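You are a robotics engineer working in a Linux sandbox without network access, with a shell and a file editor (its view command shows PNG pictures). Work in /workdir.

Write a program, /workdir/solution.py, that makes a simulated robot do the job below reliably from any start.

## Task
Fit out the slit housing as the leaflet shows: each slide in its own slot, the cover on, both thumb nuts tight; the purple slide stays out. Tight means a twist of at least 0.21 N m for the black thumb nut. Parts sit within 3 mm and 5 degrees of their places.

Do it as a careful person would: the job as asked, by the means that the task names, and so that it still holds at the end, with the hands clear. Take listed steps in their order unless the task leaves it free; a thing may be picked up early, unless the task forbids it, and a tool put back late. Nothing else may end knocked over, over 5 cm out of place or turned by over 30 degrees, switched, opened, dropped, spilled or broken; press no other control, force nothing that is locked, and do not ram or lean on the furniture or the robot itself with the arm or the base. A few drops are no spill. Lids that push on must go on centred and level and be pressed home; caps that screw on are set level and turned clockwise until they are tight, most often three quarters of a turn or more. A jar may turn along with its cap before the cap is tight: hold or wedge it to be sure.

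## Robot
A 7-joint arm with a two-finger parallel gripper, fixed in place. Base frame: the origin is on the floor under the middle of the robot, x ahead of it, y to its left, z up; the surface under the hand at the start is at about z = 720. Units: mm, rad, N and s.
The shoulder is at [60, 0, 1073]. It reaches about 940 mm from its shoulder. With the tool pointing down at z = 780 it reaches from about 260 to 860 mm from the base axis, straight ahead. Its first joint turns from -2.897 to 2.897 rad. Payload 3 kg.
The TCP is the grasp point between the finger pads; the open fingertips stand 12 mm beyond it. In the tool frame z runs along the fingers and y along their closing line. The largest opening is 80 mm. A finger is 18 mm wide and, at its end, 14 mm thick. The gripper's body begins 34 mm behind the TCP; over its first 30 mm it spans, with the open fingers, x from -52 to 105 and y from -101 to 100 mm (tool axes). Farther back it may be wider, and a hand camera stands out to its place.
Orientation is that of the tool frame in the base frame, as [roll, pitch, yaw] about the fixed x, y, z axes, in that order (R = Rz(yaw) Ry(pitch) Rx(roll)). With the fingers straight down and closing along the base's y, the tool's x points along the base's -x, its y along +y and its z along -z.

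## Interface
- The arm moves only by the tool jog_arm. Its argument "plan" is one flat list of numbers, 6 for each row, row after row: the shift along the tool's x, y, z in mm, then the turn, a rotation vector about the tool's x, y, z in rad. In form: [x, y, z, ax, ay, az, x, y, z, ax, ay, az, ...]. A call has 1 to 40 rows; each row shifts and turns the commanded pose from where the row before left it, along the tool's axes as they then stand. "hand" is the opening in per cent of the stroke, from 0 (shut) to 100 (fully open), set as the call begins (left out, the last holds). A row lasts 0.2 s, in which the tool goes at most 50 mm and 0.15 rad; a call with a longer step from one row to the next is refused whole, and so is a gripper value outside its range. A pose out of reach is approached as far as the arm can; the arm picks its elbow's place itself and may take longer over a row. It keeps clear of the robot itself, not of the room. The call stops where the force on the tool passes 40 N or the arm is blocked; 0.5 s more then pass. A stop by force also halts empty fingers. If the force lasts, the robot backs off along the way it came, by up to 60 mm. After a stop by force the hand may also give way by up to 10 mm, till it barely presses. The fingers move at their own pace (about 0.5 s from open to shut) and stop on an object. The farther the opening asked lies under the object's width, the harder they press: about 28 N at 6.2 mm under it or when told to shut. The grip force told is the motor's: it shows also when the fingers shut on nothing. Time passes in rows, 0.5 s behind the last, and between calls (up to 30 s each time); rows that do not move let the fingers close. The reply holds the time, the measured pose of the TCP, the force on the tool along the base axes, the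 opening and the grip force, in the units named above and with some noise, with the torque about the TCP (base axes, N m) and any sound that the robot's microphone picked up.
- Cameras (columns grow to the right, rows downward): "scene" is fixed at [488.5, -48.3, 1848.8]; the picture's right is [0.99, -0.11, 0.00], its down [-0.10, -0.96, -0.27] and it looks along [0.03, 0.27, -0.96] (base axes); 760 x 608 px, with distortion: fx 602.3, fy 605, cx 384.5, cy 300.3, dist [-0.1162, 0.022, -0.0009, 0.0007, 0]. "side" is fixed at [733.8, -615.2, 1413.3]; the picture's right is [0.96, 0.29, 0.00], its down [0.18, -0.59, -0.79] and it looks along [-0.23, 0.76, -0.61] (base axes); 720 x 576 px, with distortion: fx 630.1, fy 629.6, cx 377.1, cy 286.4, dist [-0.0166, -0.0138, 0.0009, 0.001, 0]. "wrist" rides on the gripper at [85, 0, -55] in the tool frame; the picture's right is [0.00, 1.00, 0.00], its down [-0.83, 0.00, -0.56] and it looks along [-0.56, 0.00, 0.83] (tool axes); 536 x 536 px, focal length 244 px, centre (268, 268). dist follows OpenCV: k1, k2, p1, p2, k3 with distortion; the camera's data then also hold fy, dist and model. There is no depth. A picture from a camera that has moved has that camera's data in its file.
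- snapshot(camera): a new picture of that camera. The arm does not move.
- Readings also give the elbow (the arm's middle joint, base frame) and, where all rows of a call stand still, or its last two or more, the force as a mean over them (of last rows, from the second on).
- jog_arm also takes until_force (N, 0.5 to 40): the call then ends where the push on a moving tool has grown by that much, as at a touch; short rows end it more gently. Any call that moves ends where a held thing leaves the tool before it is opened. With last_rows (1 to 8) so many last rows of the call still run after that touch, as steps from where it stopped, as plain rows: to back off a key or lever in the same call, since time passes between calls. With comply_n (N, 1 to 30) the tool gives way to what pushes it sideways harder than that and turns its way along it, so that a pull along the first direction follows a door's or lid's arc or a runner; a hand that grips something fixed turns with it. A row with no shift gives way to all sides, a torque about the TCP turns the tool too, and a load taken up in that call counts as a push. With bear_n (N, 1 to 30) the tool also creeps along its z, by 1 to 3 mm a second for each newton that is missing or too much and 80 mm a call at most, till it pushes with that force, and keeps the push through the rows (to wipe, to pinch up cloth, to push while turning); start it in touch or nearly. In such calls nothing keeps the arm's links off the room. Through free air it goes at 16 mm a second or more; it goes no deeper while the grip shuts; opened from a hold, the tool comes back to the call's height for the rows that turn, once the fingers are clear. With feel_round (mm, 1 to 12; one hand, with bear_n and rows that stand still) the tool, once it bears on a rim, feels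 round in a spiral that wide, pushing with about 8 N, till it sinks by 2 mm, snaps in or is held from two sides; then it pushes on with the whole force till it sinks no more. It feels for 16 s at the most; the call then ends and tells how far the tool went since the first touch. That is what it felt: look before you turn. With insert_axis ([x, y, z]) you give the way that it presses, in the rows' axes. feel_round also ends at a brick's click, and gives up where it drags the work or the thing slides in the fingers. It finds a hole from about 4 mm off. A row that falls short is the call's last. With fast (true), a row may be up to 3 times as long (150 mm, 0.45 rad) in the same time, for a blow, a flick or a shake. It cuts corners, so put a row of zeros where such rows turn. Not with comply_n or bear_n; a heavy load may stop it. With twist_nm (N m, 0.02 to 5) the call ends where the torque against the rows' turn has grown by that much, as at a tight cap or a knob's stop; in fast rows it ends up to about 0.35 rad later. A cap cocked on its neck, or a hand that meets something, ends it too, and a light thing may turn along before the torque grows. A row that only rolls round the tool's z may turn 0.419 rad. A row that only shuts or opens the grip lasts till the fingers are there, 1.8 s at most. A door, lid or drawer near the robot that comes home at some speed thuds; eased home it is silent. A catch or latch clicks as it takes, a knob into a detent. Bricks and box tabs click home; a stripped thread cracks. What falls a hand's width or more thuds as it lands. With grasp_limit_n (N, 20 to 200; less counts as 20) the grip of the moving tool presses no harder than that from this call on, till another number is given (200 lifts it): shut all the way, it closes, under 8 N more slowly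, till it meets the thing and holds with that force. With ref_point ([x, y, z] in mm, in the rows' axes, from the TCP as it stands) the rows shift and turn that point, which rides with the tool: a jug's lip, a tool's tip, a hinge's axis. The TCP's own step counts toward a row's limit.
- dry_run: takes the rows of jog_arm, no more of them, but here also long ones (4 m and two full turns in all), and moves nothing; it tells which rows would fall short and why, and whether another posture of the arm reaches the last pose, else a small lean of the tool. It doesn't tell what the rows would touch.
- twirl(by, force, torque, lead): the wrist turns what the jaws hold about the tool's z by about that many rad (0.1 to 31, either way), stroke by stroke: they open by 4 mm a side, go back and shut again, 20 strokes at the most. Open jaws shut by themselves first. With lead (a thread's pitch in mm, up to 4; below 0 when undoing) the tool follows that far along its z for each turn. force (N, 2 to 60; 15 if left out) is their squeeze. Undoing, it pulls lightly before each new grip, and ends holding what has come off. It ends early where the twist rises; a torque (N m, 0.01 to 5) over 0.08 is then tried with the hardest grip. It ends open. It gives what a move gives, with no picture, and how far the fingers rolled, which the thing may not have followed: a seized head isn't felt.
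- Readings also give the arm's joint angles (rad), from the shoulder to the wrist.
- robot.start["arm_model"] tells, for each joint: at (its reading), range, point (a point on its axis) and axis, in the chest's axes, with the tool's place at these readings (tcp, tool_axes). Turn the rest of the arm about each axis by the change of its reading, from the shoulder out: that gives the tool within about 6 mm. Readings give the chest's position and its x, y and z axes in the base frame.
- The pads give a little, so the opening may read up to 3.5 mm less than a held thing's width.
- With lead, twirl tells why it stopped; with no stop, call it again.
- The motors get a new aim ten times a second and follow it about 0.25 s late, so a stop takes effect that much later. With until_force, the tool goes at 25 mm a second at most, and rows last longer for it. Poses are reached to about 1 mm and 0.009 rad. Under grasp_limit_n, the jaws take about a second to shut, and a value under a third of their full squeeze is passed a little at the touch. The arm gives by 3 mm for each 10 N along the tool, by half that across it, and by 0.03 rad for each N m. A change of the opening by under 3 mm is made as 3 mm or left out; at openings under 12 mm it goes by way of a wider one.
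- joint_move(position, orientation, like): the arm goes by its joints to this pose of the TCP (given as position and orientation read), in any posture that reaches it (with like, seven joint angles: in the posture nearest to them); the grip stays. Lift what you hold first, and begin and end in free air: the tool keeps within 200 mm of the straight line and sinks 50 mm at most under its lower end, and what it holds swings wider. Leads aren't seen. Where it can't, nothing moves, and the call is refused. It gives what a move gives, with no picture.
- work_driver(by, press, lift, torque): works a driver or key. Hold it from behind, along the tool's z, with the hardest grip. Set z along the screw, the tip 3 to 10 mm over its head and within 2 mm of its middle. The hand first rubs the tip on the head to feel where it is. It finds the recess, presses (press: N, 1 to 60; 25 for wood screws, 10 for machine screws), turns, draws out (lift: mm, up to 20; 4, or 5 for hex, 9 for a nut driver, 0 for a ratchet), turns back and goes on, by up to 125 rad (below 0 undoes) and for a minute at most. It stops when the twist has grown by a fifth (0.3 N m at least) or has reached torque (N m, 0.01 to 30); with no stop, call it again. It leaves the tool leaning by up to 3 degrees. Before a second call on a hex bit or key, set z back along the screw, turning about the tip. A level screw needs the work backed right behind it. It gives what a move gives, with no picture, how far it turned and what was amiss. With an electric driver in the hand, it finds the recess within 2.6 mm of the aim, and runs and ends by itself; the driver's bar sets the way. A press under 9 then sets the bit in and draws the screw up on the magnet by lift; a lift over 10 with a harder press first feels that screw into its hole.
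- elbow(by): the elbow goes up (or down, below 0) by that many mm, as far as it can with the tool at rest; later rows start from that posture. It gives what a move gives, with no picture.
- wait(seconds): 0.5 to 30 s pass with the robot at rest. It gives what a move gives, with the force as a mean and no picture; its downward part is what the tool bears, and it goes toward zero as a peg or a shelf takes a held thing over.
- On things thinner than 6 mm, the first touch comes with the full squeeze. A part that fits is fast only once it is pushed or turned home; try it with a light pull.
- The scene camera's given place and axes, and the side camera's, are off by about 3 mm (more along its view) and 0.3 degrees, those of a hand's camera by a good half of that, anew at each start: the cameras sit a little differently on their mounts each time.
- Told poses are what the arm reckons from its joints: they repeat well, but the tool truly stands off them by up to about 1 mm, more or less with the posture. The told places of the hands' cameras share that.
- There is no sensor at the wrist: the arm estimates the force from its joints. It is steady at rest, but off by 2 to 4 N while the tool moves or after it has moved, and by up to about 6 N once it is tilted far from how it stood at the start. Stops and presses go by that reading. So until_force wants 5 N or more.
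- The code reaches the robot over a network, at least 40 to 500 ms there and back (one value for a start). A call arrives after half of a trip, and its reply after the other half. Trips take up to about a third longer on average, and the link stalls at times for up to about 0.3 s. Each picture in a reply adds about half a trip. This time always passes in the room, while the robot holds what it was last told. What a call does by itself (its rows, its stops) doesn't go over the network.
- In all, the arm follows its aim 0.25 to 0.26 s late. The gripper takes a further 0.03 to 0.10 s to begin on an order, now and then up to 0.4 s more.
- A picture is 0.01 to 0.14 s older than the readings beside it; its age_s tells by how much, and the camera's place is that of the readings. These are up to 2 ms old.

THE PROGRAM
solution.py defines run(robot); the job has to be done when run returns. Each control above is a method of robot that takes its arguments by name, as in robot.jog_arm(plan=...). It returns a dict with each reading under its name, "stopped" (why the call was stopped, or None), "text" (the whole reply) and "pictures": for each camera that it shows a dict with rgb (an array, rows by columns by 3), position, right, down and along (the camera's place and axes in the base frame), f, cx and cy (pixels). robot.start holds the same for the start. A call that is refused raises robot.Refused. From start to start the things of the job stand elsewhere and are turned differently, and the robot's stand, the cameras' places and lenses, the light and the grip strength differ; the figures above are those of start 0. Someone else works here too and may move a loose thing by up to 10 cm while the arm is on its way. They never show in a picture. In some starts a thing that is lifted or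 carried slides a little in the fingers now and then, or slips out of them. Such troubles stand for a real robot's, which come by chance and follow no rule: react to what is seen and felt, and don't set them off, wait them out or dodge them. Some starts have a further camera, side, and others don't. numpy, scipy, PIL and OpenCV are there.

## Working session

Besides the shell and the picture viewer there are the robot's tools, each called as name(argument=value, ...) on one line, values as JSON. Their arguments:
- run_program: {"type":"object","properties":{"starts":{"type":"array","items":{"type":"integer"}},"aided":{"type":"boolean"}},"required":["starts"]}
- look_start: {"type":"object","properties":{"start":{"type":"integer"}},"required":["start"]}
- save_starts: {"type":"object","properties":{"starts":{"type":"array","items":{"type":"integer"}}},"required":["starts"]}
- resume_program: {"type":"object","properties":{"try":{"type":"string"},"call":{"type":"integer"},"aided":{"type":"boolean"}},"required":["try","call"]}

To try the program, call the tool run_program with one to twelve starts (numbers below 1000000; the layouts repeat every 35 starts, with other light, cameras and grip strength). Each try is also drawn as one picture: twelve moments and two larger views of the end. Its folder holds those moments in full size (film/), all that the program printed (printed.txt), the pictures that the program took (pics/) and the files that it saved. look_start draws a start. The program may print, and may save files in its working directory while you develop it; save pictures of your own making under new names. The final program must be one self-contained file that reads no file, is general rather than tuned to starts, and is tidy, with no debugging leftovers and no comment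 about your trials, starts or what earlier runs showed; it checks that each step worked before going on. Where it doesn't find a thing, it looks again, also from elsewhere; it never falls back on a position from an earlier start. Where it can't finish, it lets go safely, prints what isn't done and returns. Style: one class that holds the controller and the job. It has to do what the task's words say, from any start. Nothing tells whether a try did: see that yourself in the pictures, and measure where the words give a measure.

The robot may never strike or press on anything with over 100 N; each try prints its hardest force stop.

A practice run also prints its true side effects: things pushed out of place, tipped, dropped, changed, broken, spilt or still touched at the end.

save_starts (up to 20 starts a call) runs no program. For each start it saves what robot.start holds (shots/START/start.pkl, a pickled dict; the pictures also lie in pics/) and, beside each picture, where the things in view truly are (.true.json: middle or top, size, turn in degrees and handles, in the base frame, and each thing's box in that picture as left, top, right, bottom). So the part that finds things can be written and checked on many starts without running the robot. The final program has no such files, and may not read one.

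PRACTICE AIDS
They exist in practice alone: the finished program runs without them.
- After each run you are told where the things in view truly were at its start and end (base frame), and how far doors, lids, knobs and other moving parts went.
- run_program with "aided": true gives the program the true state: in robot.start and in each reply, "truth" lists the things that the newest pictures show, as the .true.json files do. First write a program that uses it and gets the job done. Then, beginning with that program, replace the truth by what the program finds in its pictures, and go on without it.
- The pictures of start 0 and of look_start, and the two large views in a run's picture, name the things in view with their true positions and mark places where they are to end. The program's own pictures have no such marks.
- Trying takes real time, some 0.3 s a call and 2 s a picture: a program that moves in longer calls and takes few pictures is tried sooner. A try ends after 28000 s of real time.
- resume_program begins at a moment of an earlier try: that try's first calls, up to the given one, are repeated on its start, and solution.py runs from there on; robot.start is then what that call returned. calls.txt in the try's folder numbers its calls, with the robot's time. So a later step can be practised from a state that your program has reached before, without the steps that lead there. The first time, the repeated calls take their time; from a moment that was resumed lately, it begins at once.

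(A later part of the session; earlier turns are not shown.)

```bash
cd /workdir && cat src/30_vision.py
```

```text
    # ------------------------------------------------------------ pictures

    def view_of(self, picture, on_hand):
        told = shift(*picture["position"])
        told[:3, :3] = Rotation.from_matrix(
            np.array([picture["right"], picture["down"], picture["along"]]).T).as_matrix()
        image = cv2.GaussianBlur(np.asarray(picture["rgb"], np.float32), (0, 0), 0.6)
        view = SimpleNamespace(
            told=told, on_hand=on_hand, image=image, tool=self.pose, dist=picture.get("dist"),
            focal=np.array([picture["f"], picture.get("fy", picture["f"])]),
            centre=np.array([picture["cx"], picture["cy"]]) - 0.5,
            hand=carry(self.pose, HAND[:1] + self.fingers(max(0.0, self.width))))
        self.balance(view)
        return view

    def balance(self, view):
        """Scale the colours so that the bench reads 1, 1, 1."""
        if self.bench is None:
            grey = np.median(view.image.reshape(-1, 3), axis=0)
        else:
            spots = place(self.bench, [(x, y, 0) for x in range(-500, 520, 12) for y in range(-130, 250, 12)])
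            screens = np.concatenate([view.hand, self.obstacles(["bench", "unknown"])])
            spots = spots[self.inside(view, self.project(view, spots))]
            spots = spots[~hidden(self.eye(view)[:3, 3], spots, screens)]
            enough = len(spots) > 60 or self.grey is None
            grey = np.median(self.sample(view.image, self.project(view, spots)), axis=0) if enough else self.grey
            self.grey = grey if self.grey is None else self.grey
        view.rgb = view.image / np.maximum(grey, 20).astype(np.float32)
        view.grain = grain_of(view.rgb)

    def snap(self):
        return self.view_of(self.robot.snapshot(camera="wrist")["pictures"]["wrist"], True)

    def eye(self, view):
        return view.told @ self.mount if view.on_hand else view.told

    def project(self, view, points):
        local = place(invert(self.eye(view)), points)
        depth = local[..., 2:]
        plane = np.where(depth > 1, local[..., :2] / np.maximum(depth, 1), 9.0)
        if view.dist is not None:
            k1, k2, p1, p2, k3 = view.dist
            x, y = np.moveaxis(np.clip(plane, -1.3, 1.3), -1, 0)
            rr = x * x + y * y
            gain = 1 + rr * (k1 + rr * (k2 + rr * k3))
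            plane = np.stack([x * gain + 2 * p1 * x * y + p2 * (rr + 2 * x * x),
                              y * gain + p1 * (rr + 2 * y * y) + 2 * p2 * x * y], -1)
        return plane * view.focal + view.centre

    @staticmethod
    def inside(view, pixels, border=3):
        return ((pixels > border) & (pixels < np.array(view.image.shape[1::-1]) - 1 - border)).all(-1)

    @staticmethod
    def sample(image, pixels):
        count = pixels[..., 0].size
        grid = np.resize(pixels.astype(np.float32), (count // 1024 + 1, 1024, 2)) if count else np.zeros((1, 1, 2), "f")
        values = cv2.remap(image, grid, None, cv2.INTER_LINEAR, borderMode=cv2.BORDER_REPLICATE)
        return values.reshape(-1, *image.shape[2:])[:count].reshape(*pixels.shape[:-1], *image.shape[2:])

    # ------------------------------------------------------------ fitting models to edges

    @staticmethod
    def shown(kind, facing):
        """Which edges show, by how their two faces are turned toward the eye."""
        return (facing.max(0) > 0.02) & ((facing.min(0) <= 0.02) | (not MODELS[kind].outline))

    def seen_edges(self, view, kind, pose, screens):
        """The model's edge points that this view can show."""
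        edges, eye = MODELS[kind].edges, self.eye(view)[:3, 3]
        points = place(pose, edges[:, 0])
        toward = (eye - points) @ pose[:3, :3]
        facing = np.einsum("nj,nkj->kn", toward / norm(toward)[:, None], edges[:, 2:4])
        good = self.shown(kind, facing) & self.inside(view, self.project(view, points))
        screens = np.concatenate([screens, view.hand, carry(pose, MODELS[kind].screens)])
        good[good] = ~hidden(eye, points[good], screens)
        if MODELS[kind].outline:
            good[good] = ~hidden(eye, 2 * points[good] - eye, carry(pose, MODELS[kind].screens))
        one, two = np.where(facing.min(0) < 0, abs(facing), 1)[..., None]
        outward = two * edges[:, 2] + one * edges[:, 3]  # where a rounded edge shows
        edges = edges.copy()
        edges[:, 0] += edges[:, 5] * (outward / norm(outward)[:, None] - edges[:, 2] - edges[:, 3])
        return edges[good]

    def rate(self, kind, poses, views):
        """How well the model's edges run along edges in the views, for each of many poses."""
        edges, total, count = MODELS[kind].edges, np.zeros(len(poses)), np.full(len(poses), 5.0)
        edges = edges[::max(1, len(edges) // 70), :4].transpose(1, 2, 0).astype(np.float32)
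        for view in views:
            local = (invert(self.eye(view)) @ poses).astype(np.float32)
            points, along, *faces = local[:, :3, :3] @ edges[:, None]
            points = points + local[:, :3, 3:]
            plane = points[:, :2] / np.maximum(points[:, 2:], 1)
            pixels = plane.transpose(0, 2, 1) * np.float32(view.focal) + np.float32(view.centre)
            good = self.shown(kind, -(np.array(faces) * points).sum(2)) & self.inside(view, pixels)
            dx, dy = (along[:, :2] - plane * along[:, 2:]).transpose(1, 0, 2)
            grain = self.sample(view.grain, pixels)
            total += (good * (grain[..., 0] * (dy * dy - dx * dx) - 2 * grain[..., 1] * dx * dy)
                      / (dx * dx + dy * dy + 1e-9)).sum(1)
            count += good.sum(1)
        return total / count

    def showing(self, views, point, leave_out=(), most=4):
        """The views in which a point is in plain sight, the nearest first."""
        points, screens = np.array([point]), self.obstacles(["bench", "unknown", *leave_out])
        views = [view for view in views if self.inside(view, self.project(view, points), 12)[0]
                 and not hidden(self.eye(view)[:3, 3], points, np.concatenate([screens, view.hand]))[0]]
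        return sorted(views, key=lambda view: norm(self.eye(view)[:3, 3] - point) / view.focal[0])[:most]

    def match(self, view, edges, pose, reach):
        """Search across each edge point: its place, normal in the picture, miss in pixels and contrast."""
        points = place(pose, edges[:, 0])
        pixels = self.project(view, points)
        along = self.project(view, points + edges[:, 1] @ pose[:3, :3].T) - pixels
        normals = along[:, ::-1] * (1, -1) / np.maximum(norm(along), 1e-6)[:, None]
        side = ((self.project(view, points + edges[:, 4] @ pose[:3, :3].T) - pixels) * normals).sum(1)
        offsets = np.arange(-reach - 1.5, reach + 2, 0.5)
        profile = self.sample(view.rgb, pixels[:, None] + offsets[:, None] * normals[:, None])
        change = (profile[:, 2:] - profile[:, :-2]) / (0.35 + 0.65 * profile[:, 1:-1].mean(2, keepdims=True))
        light = change.mean(2)
        strength = np.hypot(light, 1.5 * norm(change - light[..., None]))
        sided = norm(edges[:, 4]) > 0
        strength[sided] = np.maximum(0, -light * np.sign(side)[:, None])[sided]
        before, peak, after = strength[:, :-2], strength[:, 1:-1], strength[:, 2:]
        offsets = offsets[2:-2]
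        merit = (peak >= before) * (peak >= after) * peak / (peak + 0.15) * np.exp(-(offsets / (reach + 0.5)) ** 2)
        best = np.arange(len(points)), merit.argmax(1)
        bend = np.minimum(before[best] + after[best] - 2 * peak[best], -1e-6)
        miss = offsets[best[1]] + np.clip(0.25 * (before[best] - after[best]) / bend, -0.5, 0.5)
        contrast = np.where(merit[best] > 0, peak[best] ** 2 / (peak[best] ** 2 + 0.04 ** 2), 0)
        return points, normals, miss, contrast

    def fit(self, kind, pose, views, slack, leave_out=(), reaches=(4, 3, 2, 2, 1.5), calibrate=False, frame=None, doubt=6):
        """Move a model onto the edges in the views; `slack` is how far it may shift and turn in the frame.

        Gives the pose and the share of the model's edge points that were met, with `doubt` more counted as missed.
        """
        screens = self.obstacles(["bench", "unknown", *leave_out])
        seen = [(view, self.seen_edges(view, kind, pose, screens)) for view in views]
        seen = [(view, edges) for view, edges in seen if len(edges) >= 8]
        if not seen:
            return pose, 0.0
        stiffness = 1 / np.r_[slack, [2.0] * 3 + [0.003] * 3 if calibrate else [1e-6] * 6] ** 2
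        moved = np.r_[np.zeros(6), calibrate * self.mount[:3, 3], calibrate * rotvec(self.mount)]
        if frame is None:
            frame = shift(*place(pose, MODELS[kind].edges[:, 0].mean(0)))
        for reach in reaches:
            matrix, vector, met = np.diag(stiffness), -stiffness * moved, []
            for view, edges in seen:
                points, normals, miss, contrast = self.match(view, edges, pose, reach)
                eye = self.eye(view)
                local = place(invert(eye), points)
                slope = np.c_[normals, -(normals * local[:, :2]).sum(1) / local[:, 2]] * view.focal[0] / local[:, 2:]
                push = slope @ eye[:3, :3].T @ frame[:3, :3]
                rows = np.c_[push, np.cross(place(invert(frame), points), push), -slope, -np.cross(local, slope)]
                weight = contrast / (1 + (miss / (0.3 * reach)) ** 2)
                matrix += rows.T * weight @ rows
                vector += rows.T * weight @ miss
                met.append(contrast * np.exp(-(miss / max(1.0, view.focal[0] / local[:, 2].mean() * 0.7)) ** 2))
            step = np.linalg.solve(matrix, vector)
            moved += step
            pose = frame @ shift(*step[:3]) @ turn(step[3:6]) @ invert(frame) @ pose
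            if calibrate:
                self.mount = self.mount @ shift(*step[6:9]) @ turn(step[9:])
        met = np.concatenate(met)
        return pose, met.sum() / (len(met) + doubt)

    def hunt(self, kind, poses, views, slack, leave_out=(), tries=4, **options):
        """The best of the fits that begin at the most promising of many poses."""
        rating = np.concatenate([self.rate(kind, poses[i:i + 1500], views[:3]) for i in range(0, len(poses), 1500)])
        marks = np.einsum("nij,mj->nmi", poses[:, :3, :3], corners(MODELS[kind].shape[:1])) + poses[:, None, :3, 3]
        fits = []
        for _ in range(tries):
            best = rating.argmax()
            fits.append(self.fit(kind, poses[best], views, slack, leave_out, **options))
            rating[norm(marks - marks[best]).max(1) < 8] = -1
        return max(fits, key=lambda fit: fit[1])

    # ------------------------------------------------------------ finding things

    def put(self, name, kind, pose):
        self.things[name] = SimpleNamespace(kind=kind, pose=pose, shape=MODELS[kind].shape, sure=True, seen_close=False)

    def grid(self, area, pitch, heights):
        """Points over the bench, by height, row and column."""
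        z, y, x = np.meshgrid(heights, np.arange(*area[2:], pitch), np.arange(*area[:2], pitch), indexing="ij")
        return place(self.bench, np.stack([x, y, z], -1))

    def spot_housing(self, view):
        """The housing's rough place as the one long green thing in a view, and how well it stands out."""
        xs, ys = np.arange(-400, 1100, 3.0), np.arange(-950, 950, 3.0)
        pixels = self.project(view, np.stack([*np.meshgrid(xs, ys), np.full((len(ys), len(xs)), BENCH_Z + TOP)], -1))
        inside, light = self.inside(view, pixels), np.log(self.sample(view.image, pixels) + 8)
        green = light[..., 1] - (light[..., 0] + light[..., 2]) / 2
        green = (np.clip((green - np.median(green[inside])) / 0.1, 0, 1) * inside).astype(np.float32)
        x, y = np.meshgrid(steps(180, 3), steps(180, 3))
        found = []
        for yaw in np.arange(0, 180, 2) * DEG:
            u, v = abs(x * np.cos(yaw) + y * np.sin(yaw)), abs(y * np.cos(yaw) - x * np.sin(yaw))
            inner, outer = (u < 145) & (v < 30), (u < 175) & (v < 65) & ~((u < 150) & (v < 35))
            _, score, _, (column, row) = cv2.minMaxLoc(cv2.filter2D(green, -1, inner / inner.sum() - outer / outer.sum()))
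            found.append((flat(xs[column], ys[row], BENCH_Z, yaw), score))
        pose, score = max(found, key=lambda item: item[1])
        return pose @ turn(np.pi * Z * (pose[:3, 1] @ pose[:3, 3] < 0)), score

    def find_housing(self, views):
        """Fit the housing, and with it the camera's place on the hand, from views in opposite directions."""
        near = self.showing(views, place(self.bench, TOP * Z), most=9)
        near = [view for view in near if abs(view.told[:3, 0] @ self.bench[:3, 1]) > 0.9 and view.told[2, 3] > BENCH_Z + 250]
        pair = [next(view for view in near if side * view.told[:3, 0] @ self.bench[:3, 1] > 0) for side in (1, -1)]
        poses = self.bench @ spread(steps(39, 3), steps(21, 3), yaws=steps(5, 1) * DEG)
        one, two = [self.hunt("housing", poses, [view], ON_TOP, tries=8)[0] for view in pair]
        pose = blend(one, two, 0.5)
        self.mount = self.mount @ shift(*((pose - one)[:3, 3] @ pair[0].told[:3, :3]))
        for _ in range(2):
            pose, score = self.fit("housing", pose, views, (10, 10, 1, 1e-4, 1e-4, 0.05), reaches=(3, 2, 2, 1.5, 1.5),
                                   calibrate=True)
        return pose, score

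    def find_leaflet(self, views):
        near = self.showing(views, place(self.bench, (30, 110, 40)), ["leaflet"], 5)
        poses = self.bench @ spread([30], 110 + steps(72, 2), yaws=steps(20, 0.8) * DEG)
        pose = self.hunt("leaflet", poses, near, (1, 10, 0.01, 1e-4, 1e-4, 0.1), ["leaflet"])[0]
        poses = pose @ spread(steps(140, 2), steps(9, 1.5), yaws=steps(1, 0.5) * DEG)
        return self.hunt("leaflet", poses, near, ON_TOP, ["leaflet"], 6)

    def find_level(self, name, foot, views):
        """Sweep the whole bench for a long thing that lies level, with its foot at this height."""
        heights = MODELS[name].edges[:, 0, 2]
        edges = MODELS[name].edges[heights > heights.max() - 2]
        points = self.grid(BENCH_AREA, 3, [foot + heights.max()])[0]
        others = [other for other in self.things if other not in ("housing", "leaflet") or foot >= TOP]
        field, count = 0, 0.5
        for view in views:
            pixels, eye = self.project(view, points), self.eye(view)[:3, 3]
            good = self.inside(view, pixels)
            good[good] = ~hidden(eye, 2 * points[good] - eye, np.concatenate([view.hand, self.obstacles(others)]))
            good = cv2.erode(good.astype(np.float32), np.ones((3, 3)))[..., None]
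            field = field + good * grain_of(self.sample(cv2.GaussianBlur(view.rgb, (0, 0), 0.9), pixels))
            count = count + good
        field, found = field / count, []
        for yaw in np.arange(0, 180, 1.5) * DEG:
            (u, v), (dx, dy) = np.moveaxis(edges[:, :2] @ turn(yaw * Z)[:2, :3].T, 0, -1)
            kernel = np.zeros((101, 101, 2), np.float32)
            np.add.at(kernel, (np.rint(v / 3).astype(int) + 50, np.rint(u / 3).astype(int) + 50),
                      np.c_[dy * dy - dx * dx, -2 * dx * dy])
            _, score, _, (column, row) = cv2.minMaxLoc(sum(
                cv2.filter2D(field[..., i], -1, kernel[..., i], borderType=cv2.BORDER_CONSTANT) for i in (0, 1)))
            found.append((score, flat(*points[row, column, :2], self.bench[2, 3] + foot, yaw_of(self.bench) + yaw)))
        fits = []
        for _, pose in sorted(found, key=lambda item: -item[0])[:4]:
            near = self.showing(views, place(pose, 40 * Z), [name], 4) or views
            fits.append(self.hunt(name, pose @ spread(steps(36, 2), steps(4, 2), yaws=steps(1.4, 0.7) * DEG),
                                  near, ON_TOP, [name], 3))
        return max(fits, key=lambda fit: fit[1])

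    def possible(self, name, poses):
        """Whether a thing could have these poses without passing through the fixed things."""
        fixed = [carry(thing.pose, thing.shape[:2]) for other, thing in self.things.items()
                 if other in ("bench", "housing", "block", "leaflet")]
        return box_gaps(carry(poses, MODELS[name].shape), np.concatenate(fixed))[:, 0] > -4

    def find_tilted(self, name, pose, views):
        """Fit a long thing at any tilt near this pose, by ever finer random tries on ever sharper pictures."""
        views = self.showing(views, place(pose, 30 * Z), [name], 4) or views
        random, poses = np.random.default_rng(0), pose[None]
        for blur, scale in ((3, 1), (3, 0.7), (3, 0.5), (3, 0.3), (2, 0.2), (2, 0.12), (1, 0.08), (1, 0.05)):
            soft = [altered(view, grain=cv2.GaussianBlur(view.grain, (0, 0), blur)) for view in views]
            jumps, moves = scale * random.normal(0, (25, 14, 18, 0.6, 0.12, 0.05), (2000, 6)), spread(range(2000))
            moves[:, :3, :3], moves[:, :3, 3] = Rotation.from_euler("xyz", jumps[:, 3:]).as_matrix(), jumps[:, :3]
            poses = np.concatenate([poses, random.choice(poses, len(moves)) @ moves])
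            poses = poses[np.argsort(-self.rate(name, poses, soft) * self.possible(name, poses))[:30]]
        pose = self.fit(name, poses[0], views, FREE, [name])[0]
        return self.hunt(name, pose @ spread(steps(60, 1.5)), views, FREE, [name], 6)

    def colour_spots(self, name, views, area):
        """Free places at which the views agree on a part's colour, the clearest first."""
        points = self.grid(area, 4, (7, 13, 20, 28, 37, 47, 58, 70, 82)).reshape(-1, 3)
        likes = []
        for view in views:
            pixels = self.project(view, points)
            likes.append(self.sample(likeness(view.rgb, PARTS[name][1]), pixels) * self.inside(view, pixels))
        likes = np.array(likes)
        keep = likes.sum(0) > 0.45 * min(3, len(views))
        solids = self.obstacles([name, "bench", "unknown"])
        keep[keep] = point_gaps(points[keep], solids).min(1, initial=9) > 2.5
        points, likes = points[keep], likes[:, keep]
        seen = np.zeros(likes.shape, bool)
        for i, view in enumerate(views):
            eye = self.eye(view)[:3, 3]
            seen[i] = self.inside(view, self.project(view, points)) & ~hidden(eye, points, np.concatenate([view.hand, solids]))
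            if name == "white":  # shiny things behind the place can look as white
                likes[i] *= 1 - 0.45 * hidden(eye, 2 * points - eye, solids)
        merit = (likes * seen).sum(0) / (seen.sum(0) + 0.6)
        points, merit = points[merit > 0.3], merit[merit > 0.3]
        tree = KDTree(points)
        mass = np.array([(merit[tree.query_ball_point(point, 12)] ** 3).sum() for point in points])
        spots = []
        while len(spots) < (24 if name == "white" else 4) and mass.max(initial=0) > 0.8:
            best = mass.argmax()
            group = tree.query_ball_point(points[best], 16)
            spots.append(np.average(points[group], 0, merit[group] ** 3))
            mass[tree.query_ball_point(points[best], 26)] = 0
        return spots

    def colour_share(self, name, pose, views):
        """How much of the part's coloured piece has its colour in the views."""
        if name not in PARTS:
            return 1.0
        kind, colour = PARTS[name]
        dabs = np.array(list(itertools.product((-1, 1), (-1, 1), (-1, 0, 1)))) * MODELS[kind].dabs
        points = place(pose, MODELS[kind].coloured + dabs)
        return np.mean([likeness(self.sample(view.rgb, self.project(view, points)), colour) for view in views])

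    def over_bench(self, kind, poses):
        """Whether a part with these poses would not be sunk into the bench."""
        return (poses[..., 2, :3] @ corners(MODELS[kind].shape).T).min(-1) + poses[..., 2, 3] > self.bench[2, 3] - 5

    def part_at(self, name, spot, views, any_pose):
        """The pose of a part whose colour shows at this spot, and how sure it is."""
        kind = PARTS[name][0]
        part, views = MODELS[kind], self.showing(views, spot + 4 * Z, [name], 5)
        if not views:
            return None, 0.0
        fits = []
        for rest in part.rests:
            middle = place(rest, part.coloured)
            yaws = [0] if part.outline and abs(rest[2, 2]) > 0.9 else np.arange(0, 360, 10) * DEG
            if abs(self.bench[2, 3] + middle[2] - spot[2]) < 18:
                offsets = steps(max(part.dabs), 2.5)
                poses = spread(spot[0] + offsets, spot[1] + offsets, [self.bench[2, 3]], yaws)
                fits.append(self.hunt(kind, poses @ shift(*-middle[:2]) @ rest, views, ON_TOP, [name]))
        pose, score = max(fits, key=lambda fit: fit[1], default=(None, 0.0))
        if score > 0.4:
            loose, better = self.fit(kind, pose, views, FREE, [name])
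            if (better > score + (0.03 if kind == "slide" else 0.15) and farthest_move(part.shape, pose, loose) > 2
                    and self.over_bench(kind, loose)):
                pose, score = loose, better
        if any_pose and (score < 0.55 or part.outline):
            tilts, spins = (range(0, 181, 15), [0]) if part.outline else (range(0, 121, 15), range(-90, 90, 22))
            turns = np.array([turn(a * DEG * Z) @ turn(b * DEG * Y) @ turn(c * DEG * Z)
                              for a, b, c in itertools.product(range(0, 360, 15), tilts, spins)
                              if b > 30 or abs(c) < 10 or a % 45 == 0]) @ shift(*-np.array(part.coloured))
            poses = (spread(*(spot[:, None] + np.outer((3, 3, 5), (-1, 0, 1))))[:, None] @ turns).reshape(-1, 4, 4)
            if (over := self.over_bench(kind, poses)).any():
                loose, better = self.hunt(kind, poses[over], views, FREE, [name], 10)
                loose, better = self.fit(kind, loose, views, FREE, [name])
                if better > score + (0.12 if kind == "cassette" else 0.05) and self.over_bench(kind, loose):
                    pose, score = loose, better
        if part.outline and pose is not None and pose[2, 2] > 0.94 and abs(pose[2, 3] - self.bench[2, 3]) < 5:
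            pose = self.fit(kind, flat(*place(pose, 15 * Z)[:2], self.bench[2, 3], 0), views, ON_TOP, [name])[0]
        return pose, 0.0 if pose is None else score * min(1, 0.3 + self.colour_share(name, pose, views))

    def find_part(self, name, views, area=BENCH_AREA):
        twins = [self.middle(other) for other in self.things if other != name and PARTS.get(other) == PARTS[name]]
        fits = [(None, 0.0)]
        for rank, spot in enumerate(self.colour_spots(name, views, area)):
            pose, score = self.part_at(name, spot, views, rank < 3 or spot[2] > self.bench[2, 3] + 30)
            if score and all(norm(place(pose, MODELS[PARTS[name][0]].coloured) - twin) > 18 for twin in twins):
                fits.append((pose, score))
            if max(score for _, score in fits) > 0.55 and (name != "white" or rank > 1):
                break
        return max(fits, key=lambda fit: fit[1])
```

```bash
cd /workdir && sed -n 84,132p src/10_models.py; cat src/50_look.py
```

```text
                     + [box(x - 4, x + 4, -4, 4, TOP, STUD_TOP) for x in STUDS]
                     + [box(x - 5, x + 5, y - 5, y + 5, 6, 11) for x in (-155, 155) for y in (-40, 40)],
                     box_edges(BODY, 6, lambda p: p[2] == TOP)
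                     + [p for x in SLOTS for p in opening_edges(x, 2.1, 20.65, TOP, (1.25, 1.25), 8)]
                     + [p for x in POCKETS for p in opening_edges(x, 11.6, 20.65, TOP, (1.25, 1.25))]),
    "leaflet": model([box(-211, 211, -1, 301, -6, 1, BOARD), box(-211, 211, 0, 195, 0, 4), box(-150, 150, 120, 195, 0, 200)],
                     [p for u0, v0, u1, v1 in PRINT
                      for p in edge(*place(BOARD, [(u0, v0, 0), (u1, v1, 0)]), BOARD[:3, 2], step=14)]),
    "bench": model([box(-800, 800, -200, 900, -60, 0)]),
    "unknown": model([box(-700, 700, -170, 900, -40, 80), box(-260, 290, 0, 320, -100, 0, shift(0, 45, -6) @ BOARD)]),
}

# Shares of red, green and blue, their tolerance, and the least and most brightness against the bench.
COLOURS = {
    "red": (0.62, 0.19, 0.19, 0.12, 0.45, 3), "green": (0.20, 0.50, 0.30, 0.10, 0.45, 3),
    "blue": (0.16, 0.27, 0.57, 0.12, 0.45, 3), "purple": (0.32, 0.23, 0.45, 0.08, 0.45, 3),
    "yellow": (0.49, 0.40, 0.11, 0.10, 1.15, 3), "white": (0.325, 0.33, 0.345, 0.05, 1.35, 3),
    "brass": (0.48, 0.38, 0.14, 0.12, 0.3, 3), "black": (0.32, 0.32, 0.36, 0.15, 0, 0.3),
}
SLIDES = ("red", "green", "blue", "yellow", "white")
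CASSETTES, NUTS = ("first cassette", "second cassette"), ("first nut", "second nut")
PARTS = {"red": ("slide", "red"), "green": ("slide", "green"), "blue": ("slide", "blue"), "purple": ("slide", "purple"),
         "first nut": ("nut", "black"), "second nut": ("nut", "black"), "yellow": ("slide", "yellow"),
         "first cassette": ("cassette", "brass"), "second cassette": ("cassette", "brass"), "white": ("slide", "white")}
BENCH_AREA = (-540, 570, -165, 290)  # in the housing's frame: x from, x to, y from, y to

# How far a fit may shift and turn a thing.
ON_TOP = (10, 10, 0.01, 1e-4, 1e-4, 0.2)
FREE = (8, 8, 8, 0.2, 0.2, 0.2)
AS_TAKEN = (0.45, 0.25, 0.45, 0.006, 0.004, 0.006)
ASKEW = (0.5, 0.5, 0.5, 0.02, 0.02, 0.02)
SLID = (1.5, 0.25, 1.5, 0.006, 0.004, 0.006)
SLIPPED = (0.8, 0.25, 0.8, 0.006, 0.05, 0.006)

SLANTS = [slant for slant in itertools.product(range(-36, 37, 12), range(-24, 25, 8)) if any(slant)]
CLUTTER = box(-900, 900, -900, 900, 0, 45)  # the hand stays over this on its ways, whatever is known to lie there
LIFT = 72.0  # this far over a grip, the fingers are clear of all that stands on the bench
CARRY = 90.0  # a part comes to the housing with its foot at this height
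SAG = 12.0  # room under a held part, in case it slides in the fingers
GRIP_FORCE = 32.0  # with this grip the pads slip on a nut at about 0.4 N m
NUT_GRIP, NUT_OPENING = shift(0, 0, 25) @ DOWN, 42.0  # the tool over a nut's seat, to turn it
TWIST = 0.27  # asked of a nut, which is tight from 0.21 N m on
PITCH = 1.25  # of the studs' thread

# The camera's places for a survey, looking straight down: x, y, height and half turns, in the housing's frame.
SURVEY = [(-390, 120, 270, 0), (-330, -20, 290, 0), (-190, 30, 300, 0), (-50, 10, 290, 0), (100, 10, 290, 0),
          (330, 10, 300, 1), (190, 10, 300, 1), (50, 10, 290, 1), (-100, 10, 290, 1)]
SECOND_SURVEY = [(-230, -70, 260, 1), (-400, 10, 260, 1), (-450, 170, 260, 0), (-340, 190, 280, 0), (-260, 70, 280, 0),
                 (-110, -60, 250, 0), (20, 40, 280, 0), (150, -60, 250, 0), (290, -50, 260, 1), (410, 70, 260, 1)]

    # ------------------------------------------------------------ looking round

    def look_from(self, stations, tilt=CAMERA_TILT):
        """Pictures from these places of the camera over the bench, or from as near to them as the arm gets."""
        views = []
        for x, y, height, half_turns in stations:
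            pose = self.bench @ flat(x, y, height, half_turns * np.pi) @ turn(tilt * Y) @ DOWN @ shift(*-CAMERA)
            inward = (self.pivots[0] - pose[:3, 3]) * (1, 1, 0)
            for back in range(0, 250, 35):
                goal = shift(*back * inward / norm(inward)) @ pose
                if self.gaps([goal], HAND + self.fingers(80))[0] < 12:
                    continue
                joints = self.posture([goal])[0]
                if joints is not None and self.route(goal, joints):
                    self.travel(goal, joints)
                    if self.width < 75:
                        self.set_opening(80)
                    views.append(self.snap())
                    break
        return views

    def sight_housing(self):
        """Tell from the scene camera roughly where the housing is; the arm is swung aside if it hides it."""
        for swing in (0, 0.6, -1.2):
            if swing:
                self.hop(raised(turn(swing * Z) @ self.pose, 40), self.joints + swing * np.eye(7)[0])
            pose, score = self.spot_housing(self.view_of(self.robot.snapshot(camera="scene")["pictures"]["scene"], False))
            if score > 0.45:
                return pose
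        raise RuntimeError("the housing was not found")

    def survey(self):
        """Find the housing and the things round it."""
        self.things, self.bench, self.views = {}, None, []
        self.bench = self.sight_housing()
        for stations in (SURVEY, SECOND_SURVEY):
            self.things = {}
            self.put("unknown", "unknown", self.bench)
            self.views += self.look_from(stations)
            pose, score = self.find_housing(self.views)
            if score < 0.3:
                continue
            self.bench = pose
            self.put("bench", "bench", pose)
            self.put("housing", "housing", pose @ turn(np.pi * Z * (self.tube_end(self.views) > 0)))
            (leaflet, printed), (block, wooden) = self.find_leaflet(self.views), self.find_level("block", 0, self.views)
            if min(printed, wooden) > 0.22:
                break
        else:
            raise RuntimeError("the housing, its leaflet and the slide block were not all found")
        self.put("leaflet", "leaflet", leaflet)
        self.put("block", "block", block)
        del self.things["unknown"]
        for view in self.views:
            self.balance(view)
        self.update(self.views)
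        if any(name not in self.things for name in ("cover", *PARTS)):
            self.views += self.look_from(SECOND_SURVEY)
            self.update(self.views)

    def tube_end(self, views):
        """Whether the brass tube is at the housing's -x or +x end."""
        def brass(side):
            points = place(self.bench, [(side * x, y, 44) for x in (149, 152, 155) for y in (-6, 0, 6)])
            near = self.showing(views, points[4] + 8 * Z, ["housing"])
            return sum(likeness(self.sample(view.rgb, self.project(view, points)), "brass").sum() for view in near)
        return max((-1, 1), key=brass)

    def read_leaflet(self):
        """Take the parts' places from the leaflet's picture from above, and their order from its steps."""
        for x, y, z in ((120, -117, 135), (140, -135, 150), (100, -150, 175)):
            self.travel(self.things["leaflet"].pose @ flat(x, y, z, np.pi / 2) @ turn(-0.2 * Y) @ DOWN)
            order = self.printed_order(self.snap())
            if order:
                break
        else:
            raise RuntimeError("the leaflet could not be read")
        groups = (CASSETTES, POCKETS, 16), (order, SLOTS, 16), (["cover"], [0], TOP), (NUTS, STUDS, TOP + 6)
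        self.places = {name: (x, 0, height) for names, xs, height in groups for name, x in zip(names, xs)}

    def printed_order(self, view):
        """The slides' colours from the tube's end on, as printed between the two nuts; None if they are not plain."""
        board = self.fit("leaflet", self.things["leaflet"].pose, [view], ON_TOP, ["leaflet"])[0] @ BOARD

        def ink(spots, radius):
            dots = spots[..., None, :] + radius * np.array([0 * X, *ring(8)])
            return self.sample(view.image, self.project(view, place(board, dots))).mean(-2)

        window = spread(steps(6, 0.5), steps(6, 0.5))[:, :3, 3]
        left, right = [spots[ink(spots, 3.5).sum(1).argmin()] for spots in (PLAN_VIEW + window + x * X for x in (-52, 52))]
        middle, scale = (left + right) / 2, (right - left) / (STUDS[1] - STUDS[0])
        grey = ink(middle + np.outer((-102, 102), scale), 2).mean(0)
        ends = ink(middle + np.outer((-152, 152), scale), 1) / grey
        tabs = ink(middle + np.outer(SLOTS, scale), 1) / grey
        shares = tabs / tabs.sum(1, keepdims=True)
        order = [min(SLIDES, key=lambda name: norm(share - COLOURS[name][:3])) for share in shares]
        warmth = ends[:, 0] - ends[:, 2]
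        if set(order) != set(SLIDES) or np.ptp(warmth) < 0.12:
            return None
        return order if warmth[0] > warmth[1] else order[::-1]

    def find_cover(self, views):
        """The cover lies on its rest, unless it was moved or dropped."""
        def merit(fit):
            return fit[1] * self.possible("cover", fit[0][None])[0]

        fits = []
        for foot in (REST_TOP, 0, 30, TOP, STUD_TOP):
            fits.append(self.find_level("cover", foot, views))
            if merit(fits[-1]) > 0.5:
                break
        tilted = [self.find_tilted("cover", pose, views) for pose, _ in fits]
        best = max(fits + [(pose, score - 0.1) for pose, score in tilted], key=merit)
        return best[0], merit(best) * (merit(best) > 0.42)

    def middle(self, name):
        thing = self.things[name]
        return place(thing.pose, MODELS[thing.kind].coloured)

    def still_there(self, name, views):
        """Whether the views, so far as they show its place, agree with a part's known pose."""
        thing = self.things[name]
        near = self.showing(views, self.middle(name) + 4 * Z, [name], 5)
        if len(near) < 2:
            return True
        pose, score = self.fit(thing.kind, thing.pose, near, ON_TOP, [name])
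        return score > 0.4 and apart(pose, thing.pose)[0] < 3 and self.colour_share(name, pose, near) > 0.3

    def follow(self, name, views):
        """Keep track of a thing that only stands on the bench, and so may have been nudged."""
        thing = self.things[name]
        near = [view for view in views if len(self.seen_edges(view, name, thing.pose, self.obstacles([name]))) > 35][:4]
        if len(near) > 1 and (score := self.fit(name, thing.pose, near, AS_TAKEN, [name])[1]) < 0.45:
            poses = thing.pose @ spread(steps(24, 3), steps(45, 2.5), yaws=steps(18, 1.2) * DEG)
            pose, better = self.hunt(name, poses, near, ON_TOP, [name])
            if better > max(0.4, score + 0.1):
                thing.pose = pose

    def update(self, views, area=BENCH_AREA):
        """Check the loose parts against new views, and find those that are not where they were."""
        for name in ("leaflet", "block", "rest"):
            if name in self.things:
                self.follow(name, views)
        loose = [name for name in ("cover", *PARTS) if name not in self.done]
        for name in loose:
            if name in self.things and not (self.things[name].sure and self.still_there(name, views)):
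                self.last_seen[name] = self.middle(name)
                del self.things[name]
        for name in [name for name in loose if name not in self.things]:
            pose, score = self.find_cover(views) if name == "cover" else self.find_part(name, views, area)
            if score > 0.33:
                self.put(name, PARTS[name][0] if name in PARTS else name, pose)
                self.things[name].seen_close = area != BENCH_AREA
                self.things[name].sure = score > 0.46 or area != BENCH_AREA
                if name == "cover" and "rest" not in self.things and abs(pose[2, 3] - self.bench[2, 3] - REST_TOP) < 2:
                    self.put("rest", "rest", raised(pose, -REST_TOP))

    def known(self, name):
        return name in self.things and self.things[name].sure

    def look_round(self, spot):
        """Look at a place from three sides, and bring the parts there up to date."""
        x, y, _ = place(invert(self.bench), spot)
        views = self.look_from([(x + 45, y, 235, 1), (x, y - 70, 235, 0.5), (x - 45, y, 235, 0)])
        self.update(views, (x - 140, x + 140, y - 140, y + 140))

    def seek(self, name):
        """Make sure of where a part is: look where it was last, then over the whole bench; each third time, begin there."""
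        if self.known(name):
            return
        views = []
        self.searches[name] += 1
        for stations in ((), SURVEY, SECOND_SURVEY)[self.searches[name] % 3 == 0:]:
            if stations:
                views += self.look_from(stations)
                self.update(views)
            if name in self.things and not self.known(name):
                self.look_round(self.middle(name))
            elif not stations and name not in self.things and name in self.last_seen:
                self.look_round(self.last_seen[name])
            if self.known(name):
                return
        raise LookupError(f"the {name} was not found")
```

```bash
cd /workdir && cat src/60_hand.py src/70_job.py
```

```text
    # ------------------------------------------------------------ taking and leaving parts

    def confirm(self, name):
        """Look at a part from over its grip; tells how far it lies from where it was thought to."""
        thing, view = self.things[name], self.snap()
        part, centre = MODELS[thing.kind], shift(*self.middle(name))
        round_part = part.outline and abs(thing.pose[2, 2]) > 0.9
        yaws = [0] if round_part else steps(3, 0.5) * DEG if name == "cover" else steps(12, 3) * DEG
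        poses = centre @ spread(steps(10, 2), steps(10, 2), yaws=yaws) @ invert(centre) @ thing.pose
        pose, score = self.fit(thing.kind, thing.pose, [view], ON_TOP, [name])
        other, better = self.hunt(thing.kind, poses, [view], ON_TOP, [name])
        if better > score + 0.08:
            pose, score = other, better
        if score < (0.3 if thing.seen_close and self.colour_share(name, pose, [view]) > 0.15 else 0.5):
            thing.sure = False
            raise RuntimeError(f"the {name} is not where it was")
        if round_part:
            pose[:3, :3] = thing.pose[:3, :3]
        before, thing.pose = thing.pose, pose
        return farthest_move(part.shape, before, pose)

    def reach_down(self, name, grip):
        """Bring the fingers down to a part; gives their planned pose, or None if the part lies too differently."""
        self.failed_grips.append(grip.at @ grip.tool)
        if self.width > grip.opening + 3:
            self.set_opening(grip.opening)
        self.travel(raised(grip.at @ grip.tool, LIFT), grip.joints)
        if abs(self.width - grip.opening) > 1:
            self.set_opening(grip.opening)
        thing = self.things[name]
        on_part = invert(thing.pose) @ grip.at @ grip.tool
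        if self.confirm(name) > 3:
            self.failed_grips.pop()
            return None
        tool = thing.pose @ on_part
        thing.sure = False
        self.line(raised(tool, LIFT))
        if not self.trim(raised(tool, 12)) or self.feel(raised(self.aim, -12), 1.5) > 3:
            raise RuntimeError(f"the hand met something on its way down to the {name}")
        if self.reply["stopped"]:
            self.line(raised(self.aim, 1.2))
        return tool

    def shove(self, name, push):
        """Push a part along the bench with the shut fingers."""
        if self.reach_down(name, push) is not None:
            left = self.feel(shift(*push.length * push.way) @ self.aim, 5.0, 9.0)
            self.feel(shift(*-5 * push.way) @ self.aim, 5.0, 9.0)
            self.things[name].pose = shift(*(push.length - left - 6) * push.way) @ self.things[name].pose
            self.rise()

    def pick(self, name, grip):
        """Take a part and lift it; False if the grip must be planned anew."""
        thing, tool = self.things[name], self.reach_down(name, grip)
        if tool is None:
            return False
        off = invert(self.pose) @ tool
        self.set_opening(0, grasp_limit_n=GRIP_FORCE)
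        if not -3.5 < self.width - 2 * grip.half[1] < 2.5 + 20 * grip.slant:
            self.set_opening(grip.opening)
            raise RuntimeError(f"the fingers missed the {name}")
        self.held, self.release, self.pinch, self.slant = name, grip.opening, grip.pinch, grip.slant
        self.held_width = min(self.width, 2 * grip.half[1])
        self.in_hand = self.as_taken = shift(off[0, 3], 0, off[2, 3]) @ turn(rotvec(off)[1] * Y) @ invert(grip.tool)
        self.lift()
        view = self.snap()
        if grip.slant:  # the jaws may have squared the part up, or not
            guesses = [blend(self.as_taken, invert(grip.at @ grip.tool) @ grip.lying, share) for share in (0, 0.5, 1)]
            fits = [self.fit(thing.kind, view.tool @ guess, [view], ASKEW, reaches=(6, 4, 3, 2, 2)) for guess in guesses]
            self.as_taken = invert(view.tool) @ max(fits, key=lambda fit: fit[1])[0]
        self.check_grip(view)
        self.failed_grips.pop()
        return True

    def lift(self):
        """Lift the part that was just gripped; where it meets something, bring it back and leave it."""
        way = [self.aim]
        for pose in self.way_up():
            if self.feel(pose, 5.0, 15.0) > 6:
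                for back in reversed(way):
                    self.feel(back, 3.0)
                raise RuntimeError(f"the {self.put_down()} does not come free")
            way.append(pose)

    def check_grip(self, view):
        """Measure how the held part lies in the fingers: nearly as it was taken, unless it has plainly slipped."""
        kind, pads, taken = self.things[self.held].kind, view.tool @ shift(*self.pinch), view.tool @ self.as_taken
        options = {"frame": pads, "doubt": 30}

        def in_sight(pose):
            return len(self.seen_edges(view, kind, pose, self.obstacles(["bench"])))

        def share(fit):
            return self.fit(kind, fit[0], [view], AS_TAKEN, reaches=(1.5,), frame=pads, doubt=0)[1]

        def merit(fit):
            slip = invert(pads) @ fit[0] @ invert(taken) @ pads
            return fit[1] - 0.006 * norm(slip[:3, 3]) - (0.7 if end_on(self.as_taken) else 0.1) * norm(rotvec(slip))

        if in_sight(taken) < 12:
            return
        best = self.fit(kind, taken, [view], AS_TAKEN, reaches=(3, 2, 2, 1.5), **options)
        if share(best) < 0.6:
            fits = [self.fit(kind, taken, [view], slack, **options) for slack in (SLID, SLIPPED)]
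            for reach, step, swing, slack in ((3, 1, 0, SLID), (24, 2, 0, SLID), (2, 1, 60, SLIPPED), (24, 2, 48, SLIPPED)):
                slips = np.array([shift(x, 0, z) for x in steps(reach, step) for z in steps(reach, step)])[:, None]
                slips = (slips @ np.array([turn(angle * DEG * Y) for angle in steps(swing, 3)])).reshape(-1, 4, 4)
                fits.append(self.hunt(kind, pads @ slips @ invert(pads) @ taken, [view], slack, **options))
            other = max(fits, key=merit)
            if merit(other) > max(0.2, best[1] + 0.04) and share(other) > share(best) + 0.13:
                best, self.as_taken = other, invert(view.tool) @ other[0]
        self.in_hand = invert(view.tool) @ best[0]

    def lay_down(self, targets=None):
        """Leave the held part on a free place, at one of the targets if they still will do."""
        name = self.held

        def can_reach(poses):
            found = self.best_placing(name, self.in_hand, self.release, poses, False, poses is targets)
            return found, found.cost if found else np.inf

        planned = (targets and can_reach(targets)[0]) or (self.layover(name, can_reach) or [None])[0]
        placing = planned or self.any_place()
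        self.travel(raised(placing.target @ invert(self.in_hand), LIFT), placing.joints)
        self.check_grip(self.snap())
        self.feel(raised(self.aim, 10 - LIFT), 5.0)
        if not self.reply["stopped"]:
            self.feel(raised(self.aim, -12 if planned else -8), 1.0, 6.0)
        thing = self.things[self.put_down()]
        if planned and np.less(apart(thing.pose, placing.target), (6, 0.25)).all():
            thing.pose, thing.sure = placing.target, True
        self.rise()

    def any_place(self):
        """A way to bring the held part down to the bench as it hangs; a slide is canted, so that it falls flat."""
        solids = self.fingers(self.release) + self.load() + HAND
        cant = turn(13 * DEG * np.cross(self.pose[:3, 1], Z) * (self.things[self.held].kind == "slide"))
        for spot, yaw in itertools.product(self.free_spots(self.held), (0, 45, -45, 90, -90, 135, -135, 180)):
            tool = flat(*spot, yaw * DEG) @ cant @ shift(*-self.pose[:3, 3]) @ self.pose
            tool = raised(tool, spot[2] + 1 - place(tool, corners(solids))[:, 2].min())
            if self.gaps([raised(tool, height) for height in (0, 25, 50, LIFT)], solids, ["bench"]).min() > 5:
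                joints = self.posture([raised(tool, LIFT), tool], ["bench"])[0]
                if joints is not None:
                    return SimpleNamespace(target=tool @ self.in_hand, joints=joints)
        raise RuntimeError(f"there is no free place for the {self.held}")

    # ------------------------------------------------------------ fitting parts

    def housing_error(self, views):
        """The shift by which the housing stands off its known pose, as the arm reckons in this posture."""
        known = self.things["housing"].pose
        views = [altered(view, hand=np.concatenate([view.hand, carry(view.tool, self.load())])) for view in views]
        pose, score = self.fit("housing", known, views, (1, 1, 0.7, 1e-4, 1e-4, 0.003), ["housing"], (3, 2, 2, 1.5))
        return pose @ invert(known) if score > 0.25 and apart(pose, known)[0] < 3.5 else np.eye(4)

    def insert(self, name, placing):
        """Lower the held part into its seat until it is caught there; where it meets a rim, try beside that place."""
        part, target = MODELS[self.things[name].kind], placing.target
        above = raised(target @ invert(self.in_hand), self.bench[2, 3] + CARRY - target[2, 3])
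        self.travel(above, self.solve(above, [placing.joints], 14, 0.1)[0][0])
        view = self.snap()
        error = np.eye(4) if name == "cover" else self.housing_error([view])  # the cover hides the housing
        nudges, tried = list(part.nudges), self.in_hand
        for _ in part.nudges:
            self.check_grip(view)
            if apart(tried, self.in_hand)[0] > 1.5:
                nudges, tried = list(part.nudges), self.in_hand
            placing = self.placing(name, self.in_hand, self.release, target, True, lenient=True)
            if placing is None:
                raise RuntimeError(f"the {name} has shifted too far in the fingers")
            tool = error @ target @ invert(self.in_hand)
            across, along = nudges.pop(0)
            tool = shift(*across * np.cross(tool[:3, 1], Z) + along * tool[:3, 1]) @ tool
            over = max(part.entry + 6, (self.pose - tool)[2, 3])
            if apart(self.aim, raised(tool, over))[0] > 1:
                self.feel(raised(tool, over), 8.0, 12.0)
            self.trim(raised(tool, part.entry + 4))
            self.feel(raised(self.aim, (placing.height or -1.5) - (self.pose - tool)[2, 3]), 1.2, 6.0)
            if (name not in NUTS or self.sinks()) and self.caught(name, error @ target):
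                self.check_grip(self.snap())
                if self.caught(name, error @ target):
                    return
            if self.feel(raised(self.aim, part.entry + 12 - (self.pose - tool)[2, 3]), 5.0, 18.0) > 8:
                return  # it sticks in its seat
            self.aim, view = self.pose, self.snap()
        self.rise()
        self.lay_down()
        self.things[name].sure = False
        raise RuntimeError(f"the {name} does not go in")

    def sinks(self):
        """Feel round with the held nut on the stud's end; tells whether it sank onto the stud."""
        down = [float(v) for v in -self.pose[2, :3]]
        self.note(self.robot.jog_arm(plan=[0.0] * 12, bear_n=8, feel_round=4, insert_axis=down))
        return "sank" in (self.reply["stopped"] or "")

    def caught(self, name, target):
        """Whether the held part is far enough into its seat to be let go."""
        part, pose = MODELS[self.things[name].kind], invert(target) @ self.pose @ self.in_hand
        feet = place(pose, [(x, 0, 0) for x in (STUDS if name == "cover" else [0])])
        return feet[:, 2].max() < part.caught and norm(pose[:2, 3]) < 9 and pose[2, 2] > np.cos(14 * DEG)

    def tighten(self, name, height):
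        """Run a nut down the stud on which it sits at this height; tells whether it came tight."""
        seats = self.seats(name)
        placing = self.best_placing(name, invert(NUT_GRIP), NUT_OPENING, seats, True, lenient=True)
        if placing is None:
            raise RuntimeError(f"there is no room to turn the {name}")
        self.set_opening(NUT_OPENING, grasp_limit_n=GRIP_FORCE)
        self.travel(raised(placing.target @ NUT_GRIP, LIFT), placing.joints)
        centre = (self.housing_error([self.snap()]) @ seats[0] @ NUT_GRIP)[:3, 3]
        left, signs = 2 * np.pi * (height + 1) / PITCH, 0
        for _ in range(9):
            self.round_nut(centre)
            self.note(self.robot.twirl(by=float(np.clip(left, 4, 31)), force=15, torque=TWIST, lead=PITCH))
            self.aim = self.pose
            rolled, twisted = self.reply["fingers rolled"], "twist" in (self.reply["stopped"] or "")
            left -= rolled
            if twisted or left < 1:  # the twist reads roughly, so one sign of a tight nut is not enough
                signs += self.resists(centre) + (twisted and rolled < 0.3) + int(left < -4)
            if signs >= 2:
                break
        self.set_opening(NUT_OPENING)
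        self.rise()
        return signs >= 2

    def round_nut(self, centre):
        """Set the open fingers upright round a nut, with room in the wrist to turn it."""
        if self.width < NUT_OPENING - 5:
            self.set_opening(NUT_OPENING)
        back = max(0, self.joints[6] + 1 - self.high[6])
        if not self.trim(flat(*centre, yaw_of(self.pose) + np.pi + back) @ DOWN, 4.0):
            raise RuntimeError("the fingers met something beside the nut")

    def resists(self, centre):
        """Whether the nut stops a slow turn by its twist; if so, it is turned on until the pads slip."""
        self.round_nut(centre)
        self.line(self.aim @ turn(0.1 * Z), 2.0)
        self.set_opening(0)
        if self.width < 20 or not self.line(self.aim @ turn(0.4 * Z), 1.0, twist_nm=TWIST):
            return False
        self.line(self.aim @ turn(0.25 * Z), 2.0)
        return True

    def height_over_seat(self, name, views):
        """How far over its seat a part stands, or None if it does not stand straight in it."""
        kind, seat = self.things[name].kind, self.housing_error(views) @ self.seats(name)[0]
        slack, frame = (0.5, 0.5, 5, 1e-3, 0.03, 1e-3), seat @ shift(0, 0, 34)
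        tilts = {"cover": steps(9, 1.5), "nut": [0]}.get(kind, steps(24, 3))
        poses = np.array([frame @ turn(tilt * DEG * Y) @ shift(0, 0, height - 34) for height in range(0, 35, 2) for tilt in tilts])
        pose, score = self.fit(kind, seat, views, slack, [name], frame=frame)
        other, better = self.hunt(kind, poses, views, slack, [name], 6, frame=frame)
        if better > score + 0.08:
            pose, score = other, better
        off_colour = kind == "slide" and self.colour_share(name, pose, views) < 0.3
        if score < (0.4 if kind in ("cover", "nut") else 0.45 + 0.1 * off_colour) or pose[2, 2] < np.cos(7 * DEG):
            return None
        self.things[name].pose = pose
        return place(invert(seat) @ pose, [(x, 0, 0) for x in (STUDS if name == "cover" else [0])])[:, 2].max()

    def press(self, name):
        """Push a part that has stuck in its seat home with the shut fingers."""
        self.set_opening(0)
        pose = self.things[name].pose
        tops = [(x, 0, 6) for x in (-108, 108)] if name == "cover" else [(0, 0, LENGTH)]
        for top in sorted(place(pose, tops), key=lambda point: -point[2]):
            tool = flat(*top + TIP * Z, yaw_of(self.bench) + np.pi / 2) @ DOWN
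            self.travel(raised(tool, 30))
            self.feel(raised(tool, -30), 1.5, 18.0)
            self.feel(raised(tool, 30), 6.0, 18.0)

    def sits(self, name):
        """Check that a part is home; press it there if it has stuck, or tighten it if it is a nut."""
        kind = self.things[name].kind
        x, span = place(invert(self.bench), self.seats(name)[0][:3, 3])[0], 75 if name == "cover" else 35
        fast = kind != "nut"
        for tries_left in (3, 2, 1, 0):
            height = self.height_over_seat(name, self.look_from([(x + side, -115, 200, 0.5) for side in (-span, span)], 0))
            if height is not None and height < 2.2 and fast:
                self.put(name, kind, self.seats(name)[0])
                return True
            if height is None or not tries_left:
                break
            if kind == "nut":
                fast = self.tighten(name, height)
            else:
                self.press(name)
        self.things[name].sure = False
        return False

    # ------------------------------------------------------------ the job

    def take(self, name, straight=True, depth=2):
        """Pick a part up for its seat, else for a layover; push it clear, or pick up what is in its way.

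        Gives the layover's poses, if one is planned.
        """
        for _ in range(5):
            self.seek(name)
            pose, targets = self.things[name].pose, None
            grips = self.grips(name, pose)
            best, cost = self.plan(name, grips, enough=2)
            if cost > 3 and name != "cover" or best is None:
                slanted, price = self.plan(name, self.grips(name, pose, SLANTS), most=cost - 0.5)
                if slanted:
                    best, grips, cost = slanted, [slanted], price + 2 * slanted.slant
                if cost > 3 and (push := self.push_for(name, cost)):
                    self.shove(name, push)
                    continue
            if best is None:
                return self.take(self.blocker(name, depth), False, depth - 1)
            grip = self.plan(name, grips, self.seats(name))[0] if straight and not best.slant else None
            if grip is None:
                grip, targets = (self.layover(name, lambda poses: self.plan(name, grips, poses, False, enough=2))
                                 or (best, None))
            if self.pick(name, grip):
                return targets
        self.things[name].sure = False
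        raise RuntimeError(f"the pictures do not agree on where the {name} is")

    def blocker(self, name, depth):
        """A loose part that has to go before this one can be taken."""
        near = sorted((other for other in self.places if other in self.things and other not in (name, *self.done)),
                      key=lambda other: norm(self.middle(other) - self.middle(name)))[:3]
        for group in [[other] for other in near] + [near] if depth else []:
            if self.plan(name, self.grips(name, self.things[name].pose), leave_out=group, enough=1)[0]:
                return group[0]
        self.things[name].sure = False
        raise RuntimeError(f"there is no room to take the {name}")

    def shut_in(self):
        """The parts that can be taken now, but no longer once those before them are in the housing."""
        def free(name):
            return self.plan(name, self.grips(name, self.things[name].pose), enough=1)[0] is not None

        poses = {name: self.things[name].pose for name in self.places if name in self.things}
        later = []
        for name in poses:
            later += [] if free(name) else [name]
            self.things[name].pose = self.seats(name)[0]
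        for name, pose in poses.items():
            self.things[name].pose = pose
        return [name for name in later if free(name)]

    def set_aside(self, name):
        targets = None if self.held else self.take(name, False)
        moved = self.held
        self.lay_down(targets)
        return moved == name

    def install(self, name):
        """Bring a part a step nearer to its seat; True once it is home."""
        targets = None
        if not self.held:
            self.seek(name)
            off = place(invert(self.seats(name)[0]), self.middle(name)) - MODELS[self.things[name].kind].coloured
            if norm(off[:2]) < 5 and -5 < off[2] < 25 and self.sits(name):
                return True
            targets = self.take(name)
        ready = self.held == name and not self.slant
        placing = ready and self.best_placing(name, self.in_hand, self.release, self.seats(name), True, lenient=True)
        if not placing:
            self.lay_down(targets)
            return False
        self.insert(name, placing)
        self.put_down()
        self.rise()
        return self.sits(name)

    def persist(self, step, *arguments, tries=16):
        """Repeat a step through its setbacks until it tells that it is done."""
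        while tries > 0:
            tries -= 1
            try:
                if self.things:
                    self.rise()
                if step(*arguments):
                    return True
            except Exception as setback:  # whatever went wrong, the hand must not be left in the work
                print(f"Setback: {setback}.")
                self.aim = self.pose
                tries -= 3 * isinstance(setback, LookupError)  # a search of the whole bench counts for more
        return False

    def prepare(self):
        self.survey()
        self.read_leaflet()
        for twins in (CASSETTES, NUTS):  # each goes to the end that is nearer to it
            if all(name in self.things for name in twins):
                order = sorted(twins, key=lambda name: self.middle(name) @ self.things["housing"].pose[:3, 0])
                self.things.update(dict(zip(twins, [self.things[name] for name in order])))
        return True

    def make_room(self):
        for name in self.shut_in():
            self.persist(self.set_aside, name, tries=3)
        return True

    def withdraw(self):
        """Leave what is held, and take the hand away from the work."""
        if self.held:
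            self.lay_down()
        return bool(self.look_from([(0, -120, 330, 0.5)], 0))

    def work(self):
        if not self.persist(self.prepare, tries=3):
            print("Nothing is done: the bench could not be made out.")
            return
        self.persist(self.make_room, tries=1)
        for name in self.places:
            if not self.persist(self.install, name):
                break
            self.done.append(name)
        self.persist(self.withdraw, tries=3)
        left = [name for name in self.places if name not in self.done]
        print("Not done: " + ", ".join(left) + "." if left else "The slit housing is fitted out.")


def run(robot):
    SlitHousingJob(robot).work()
```

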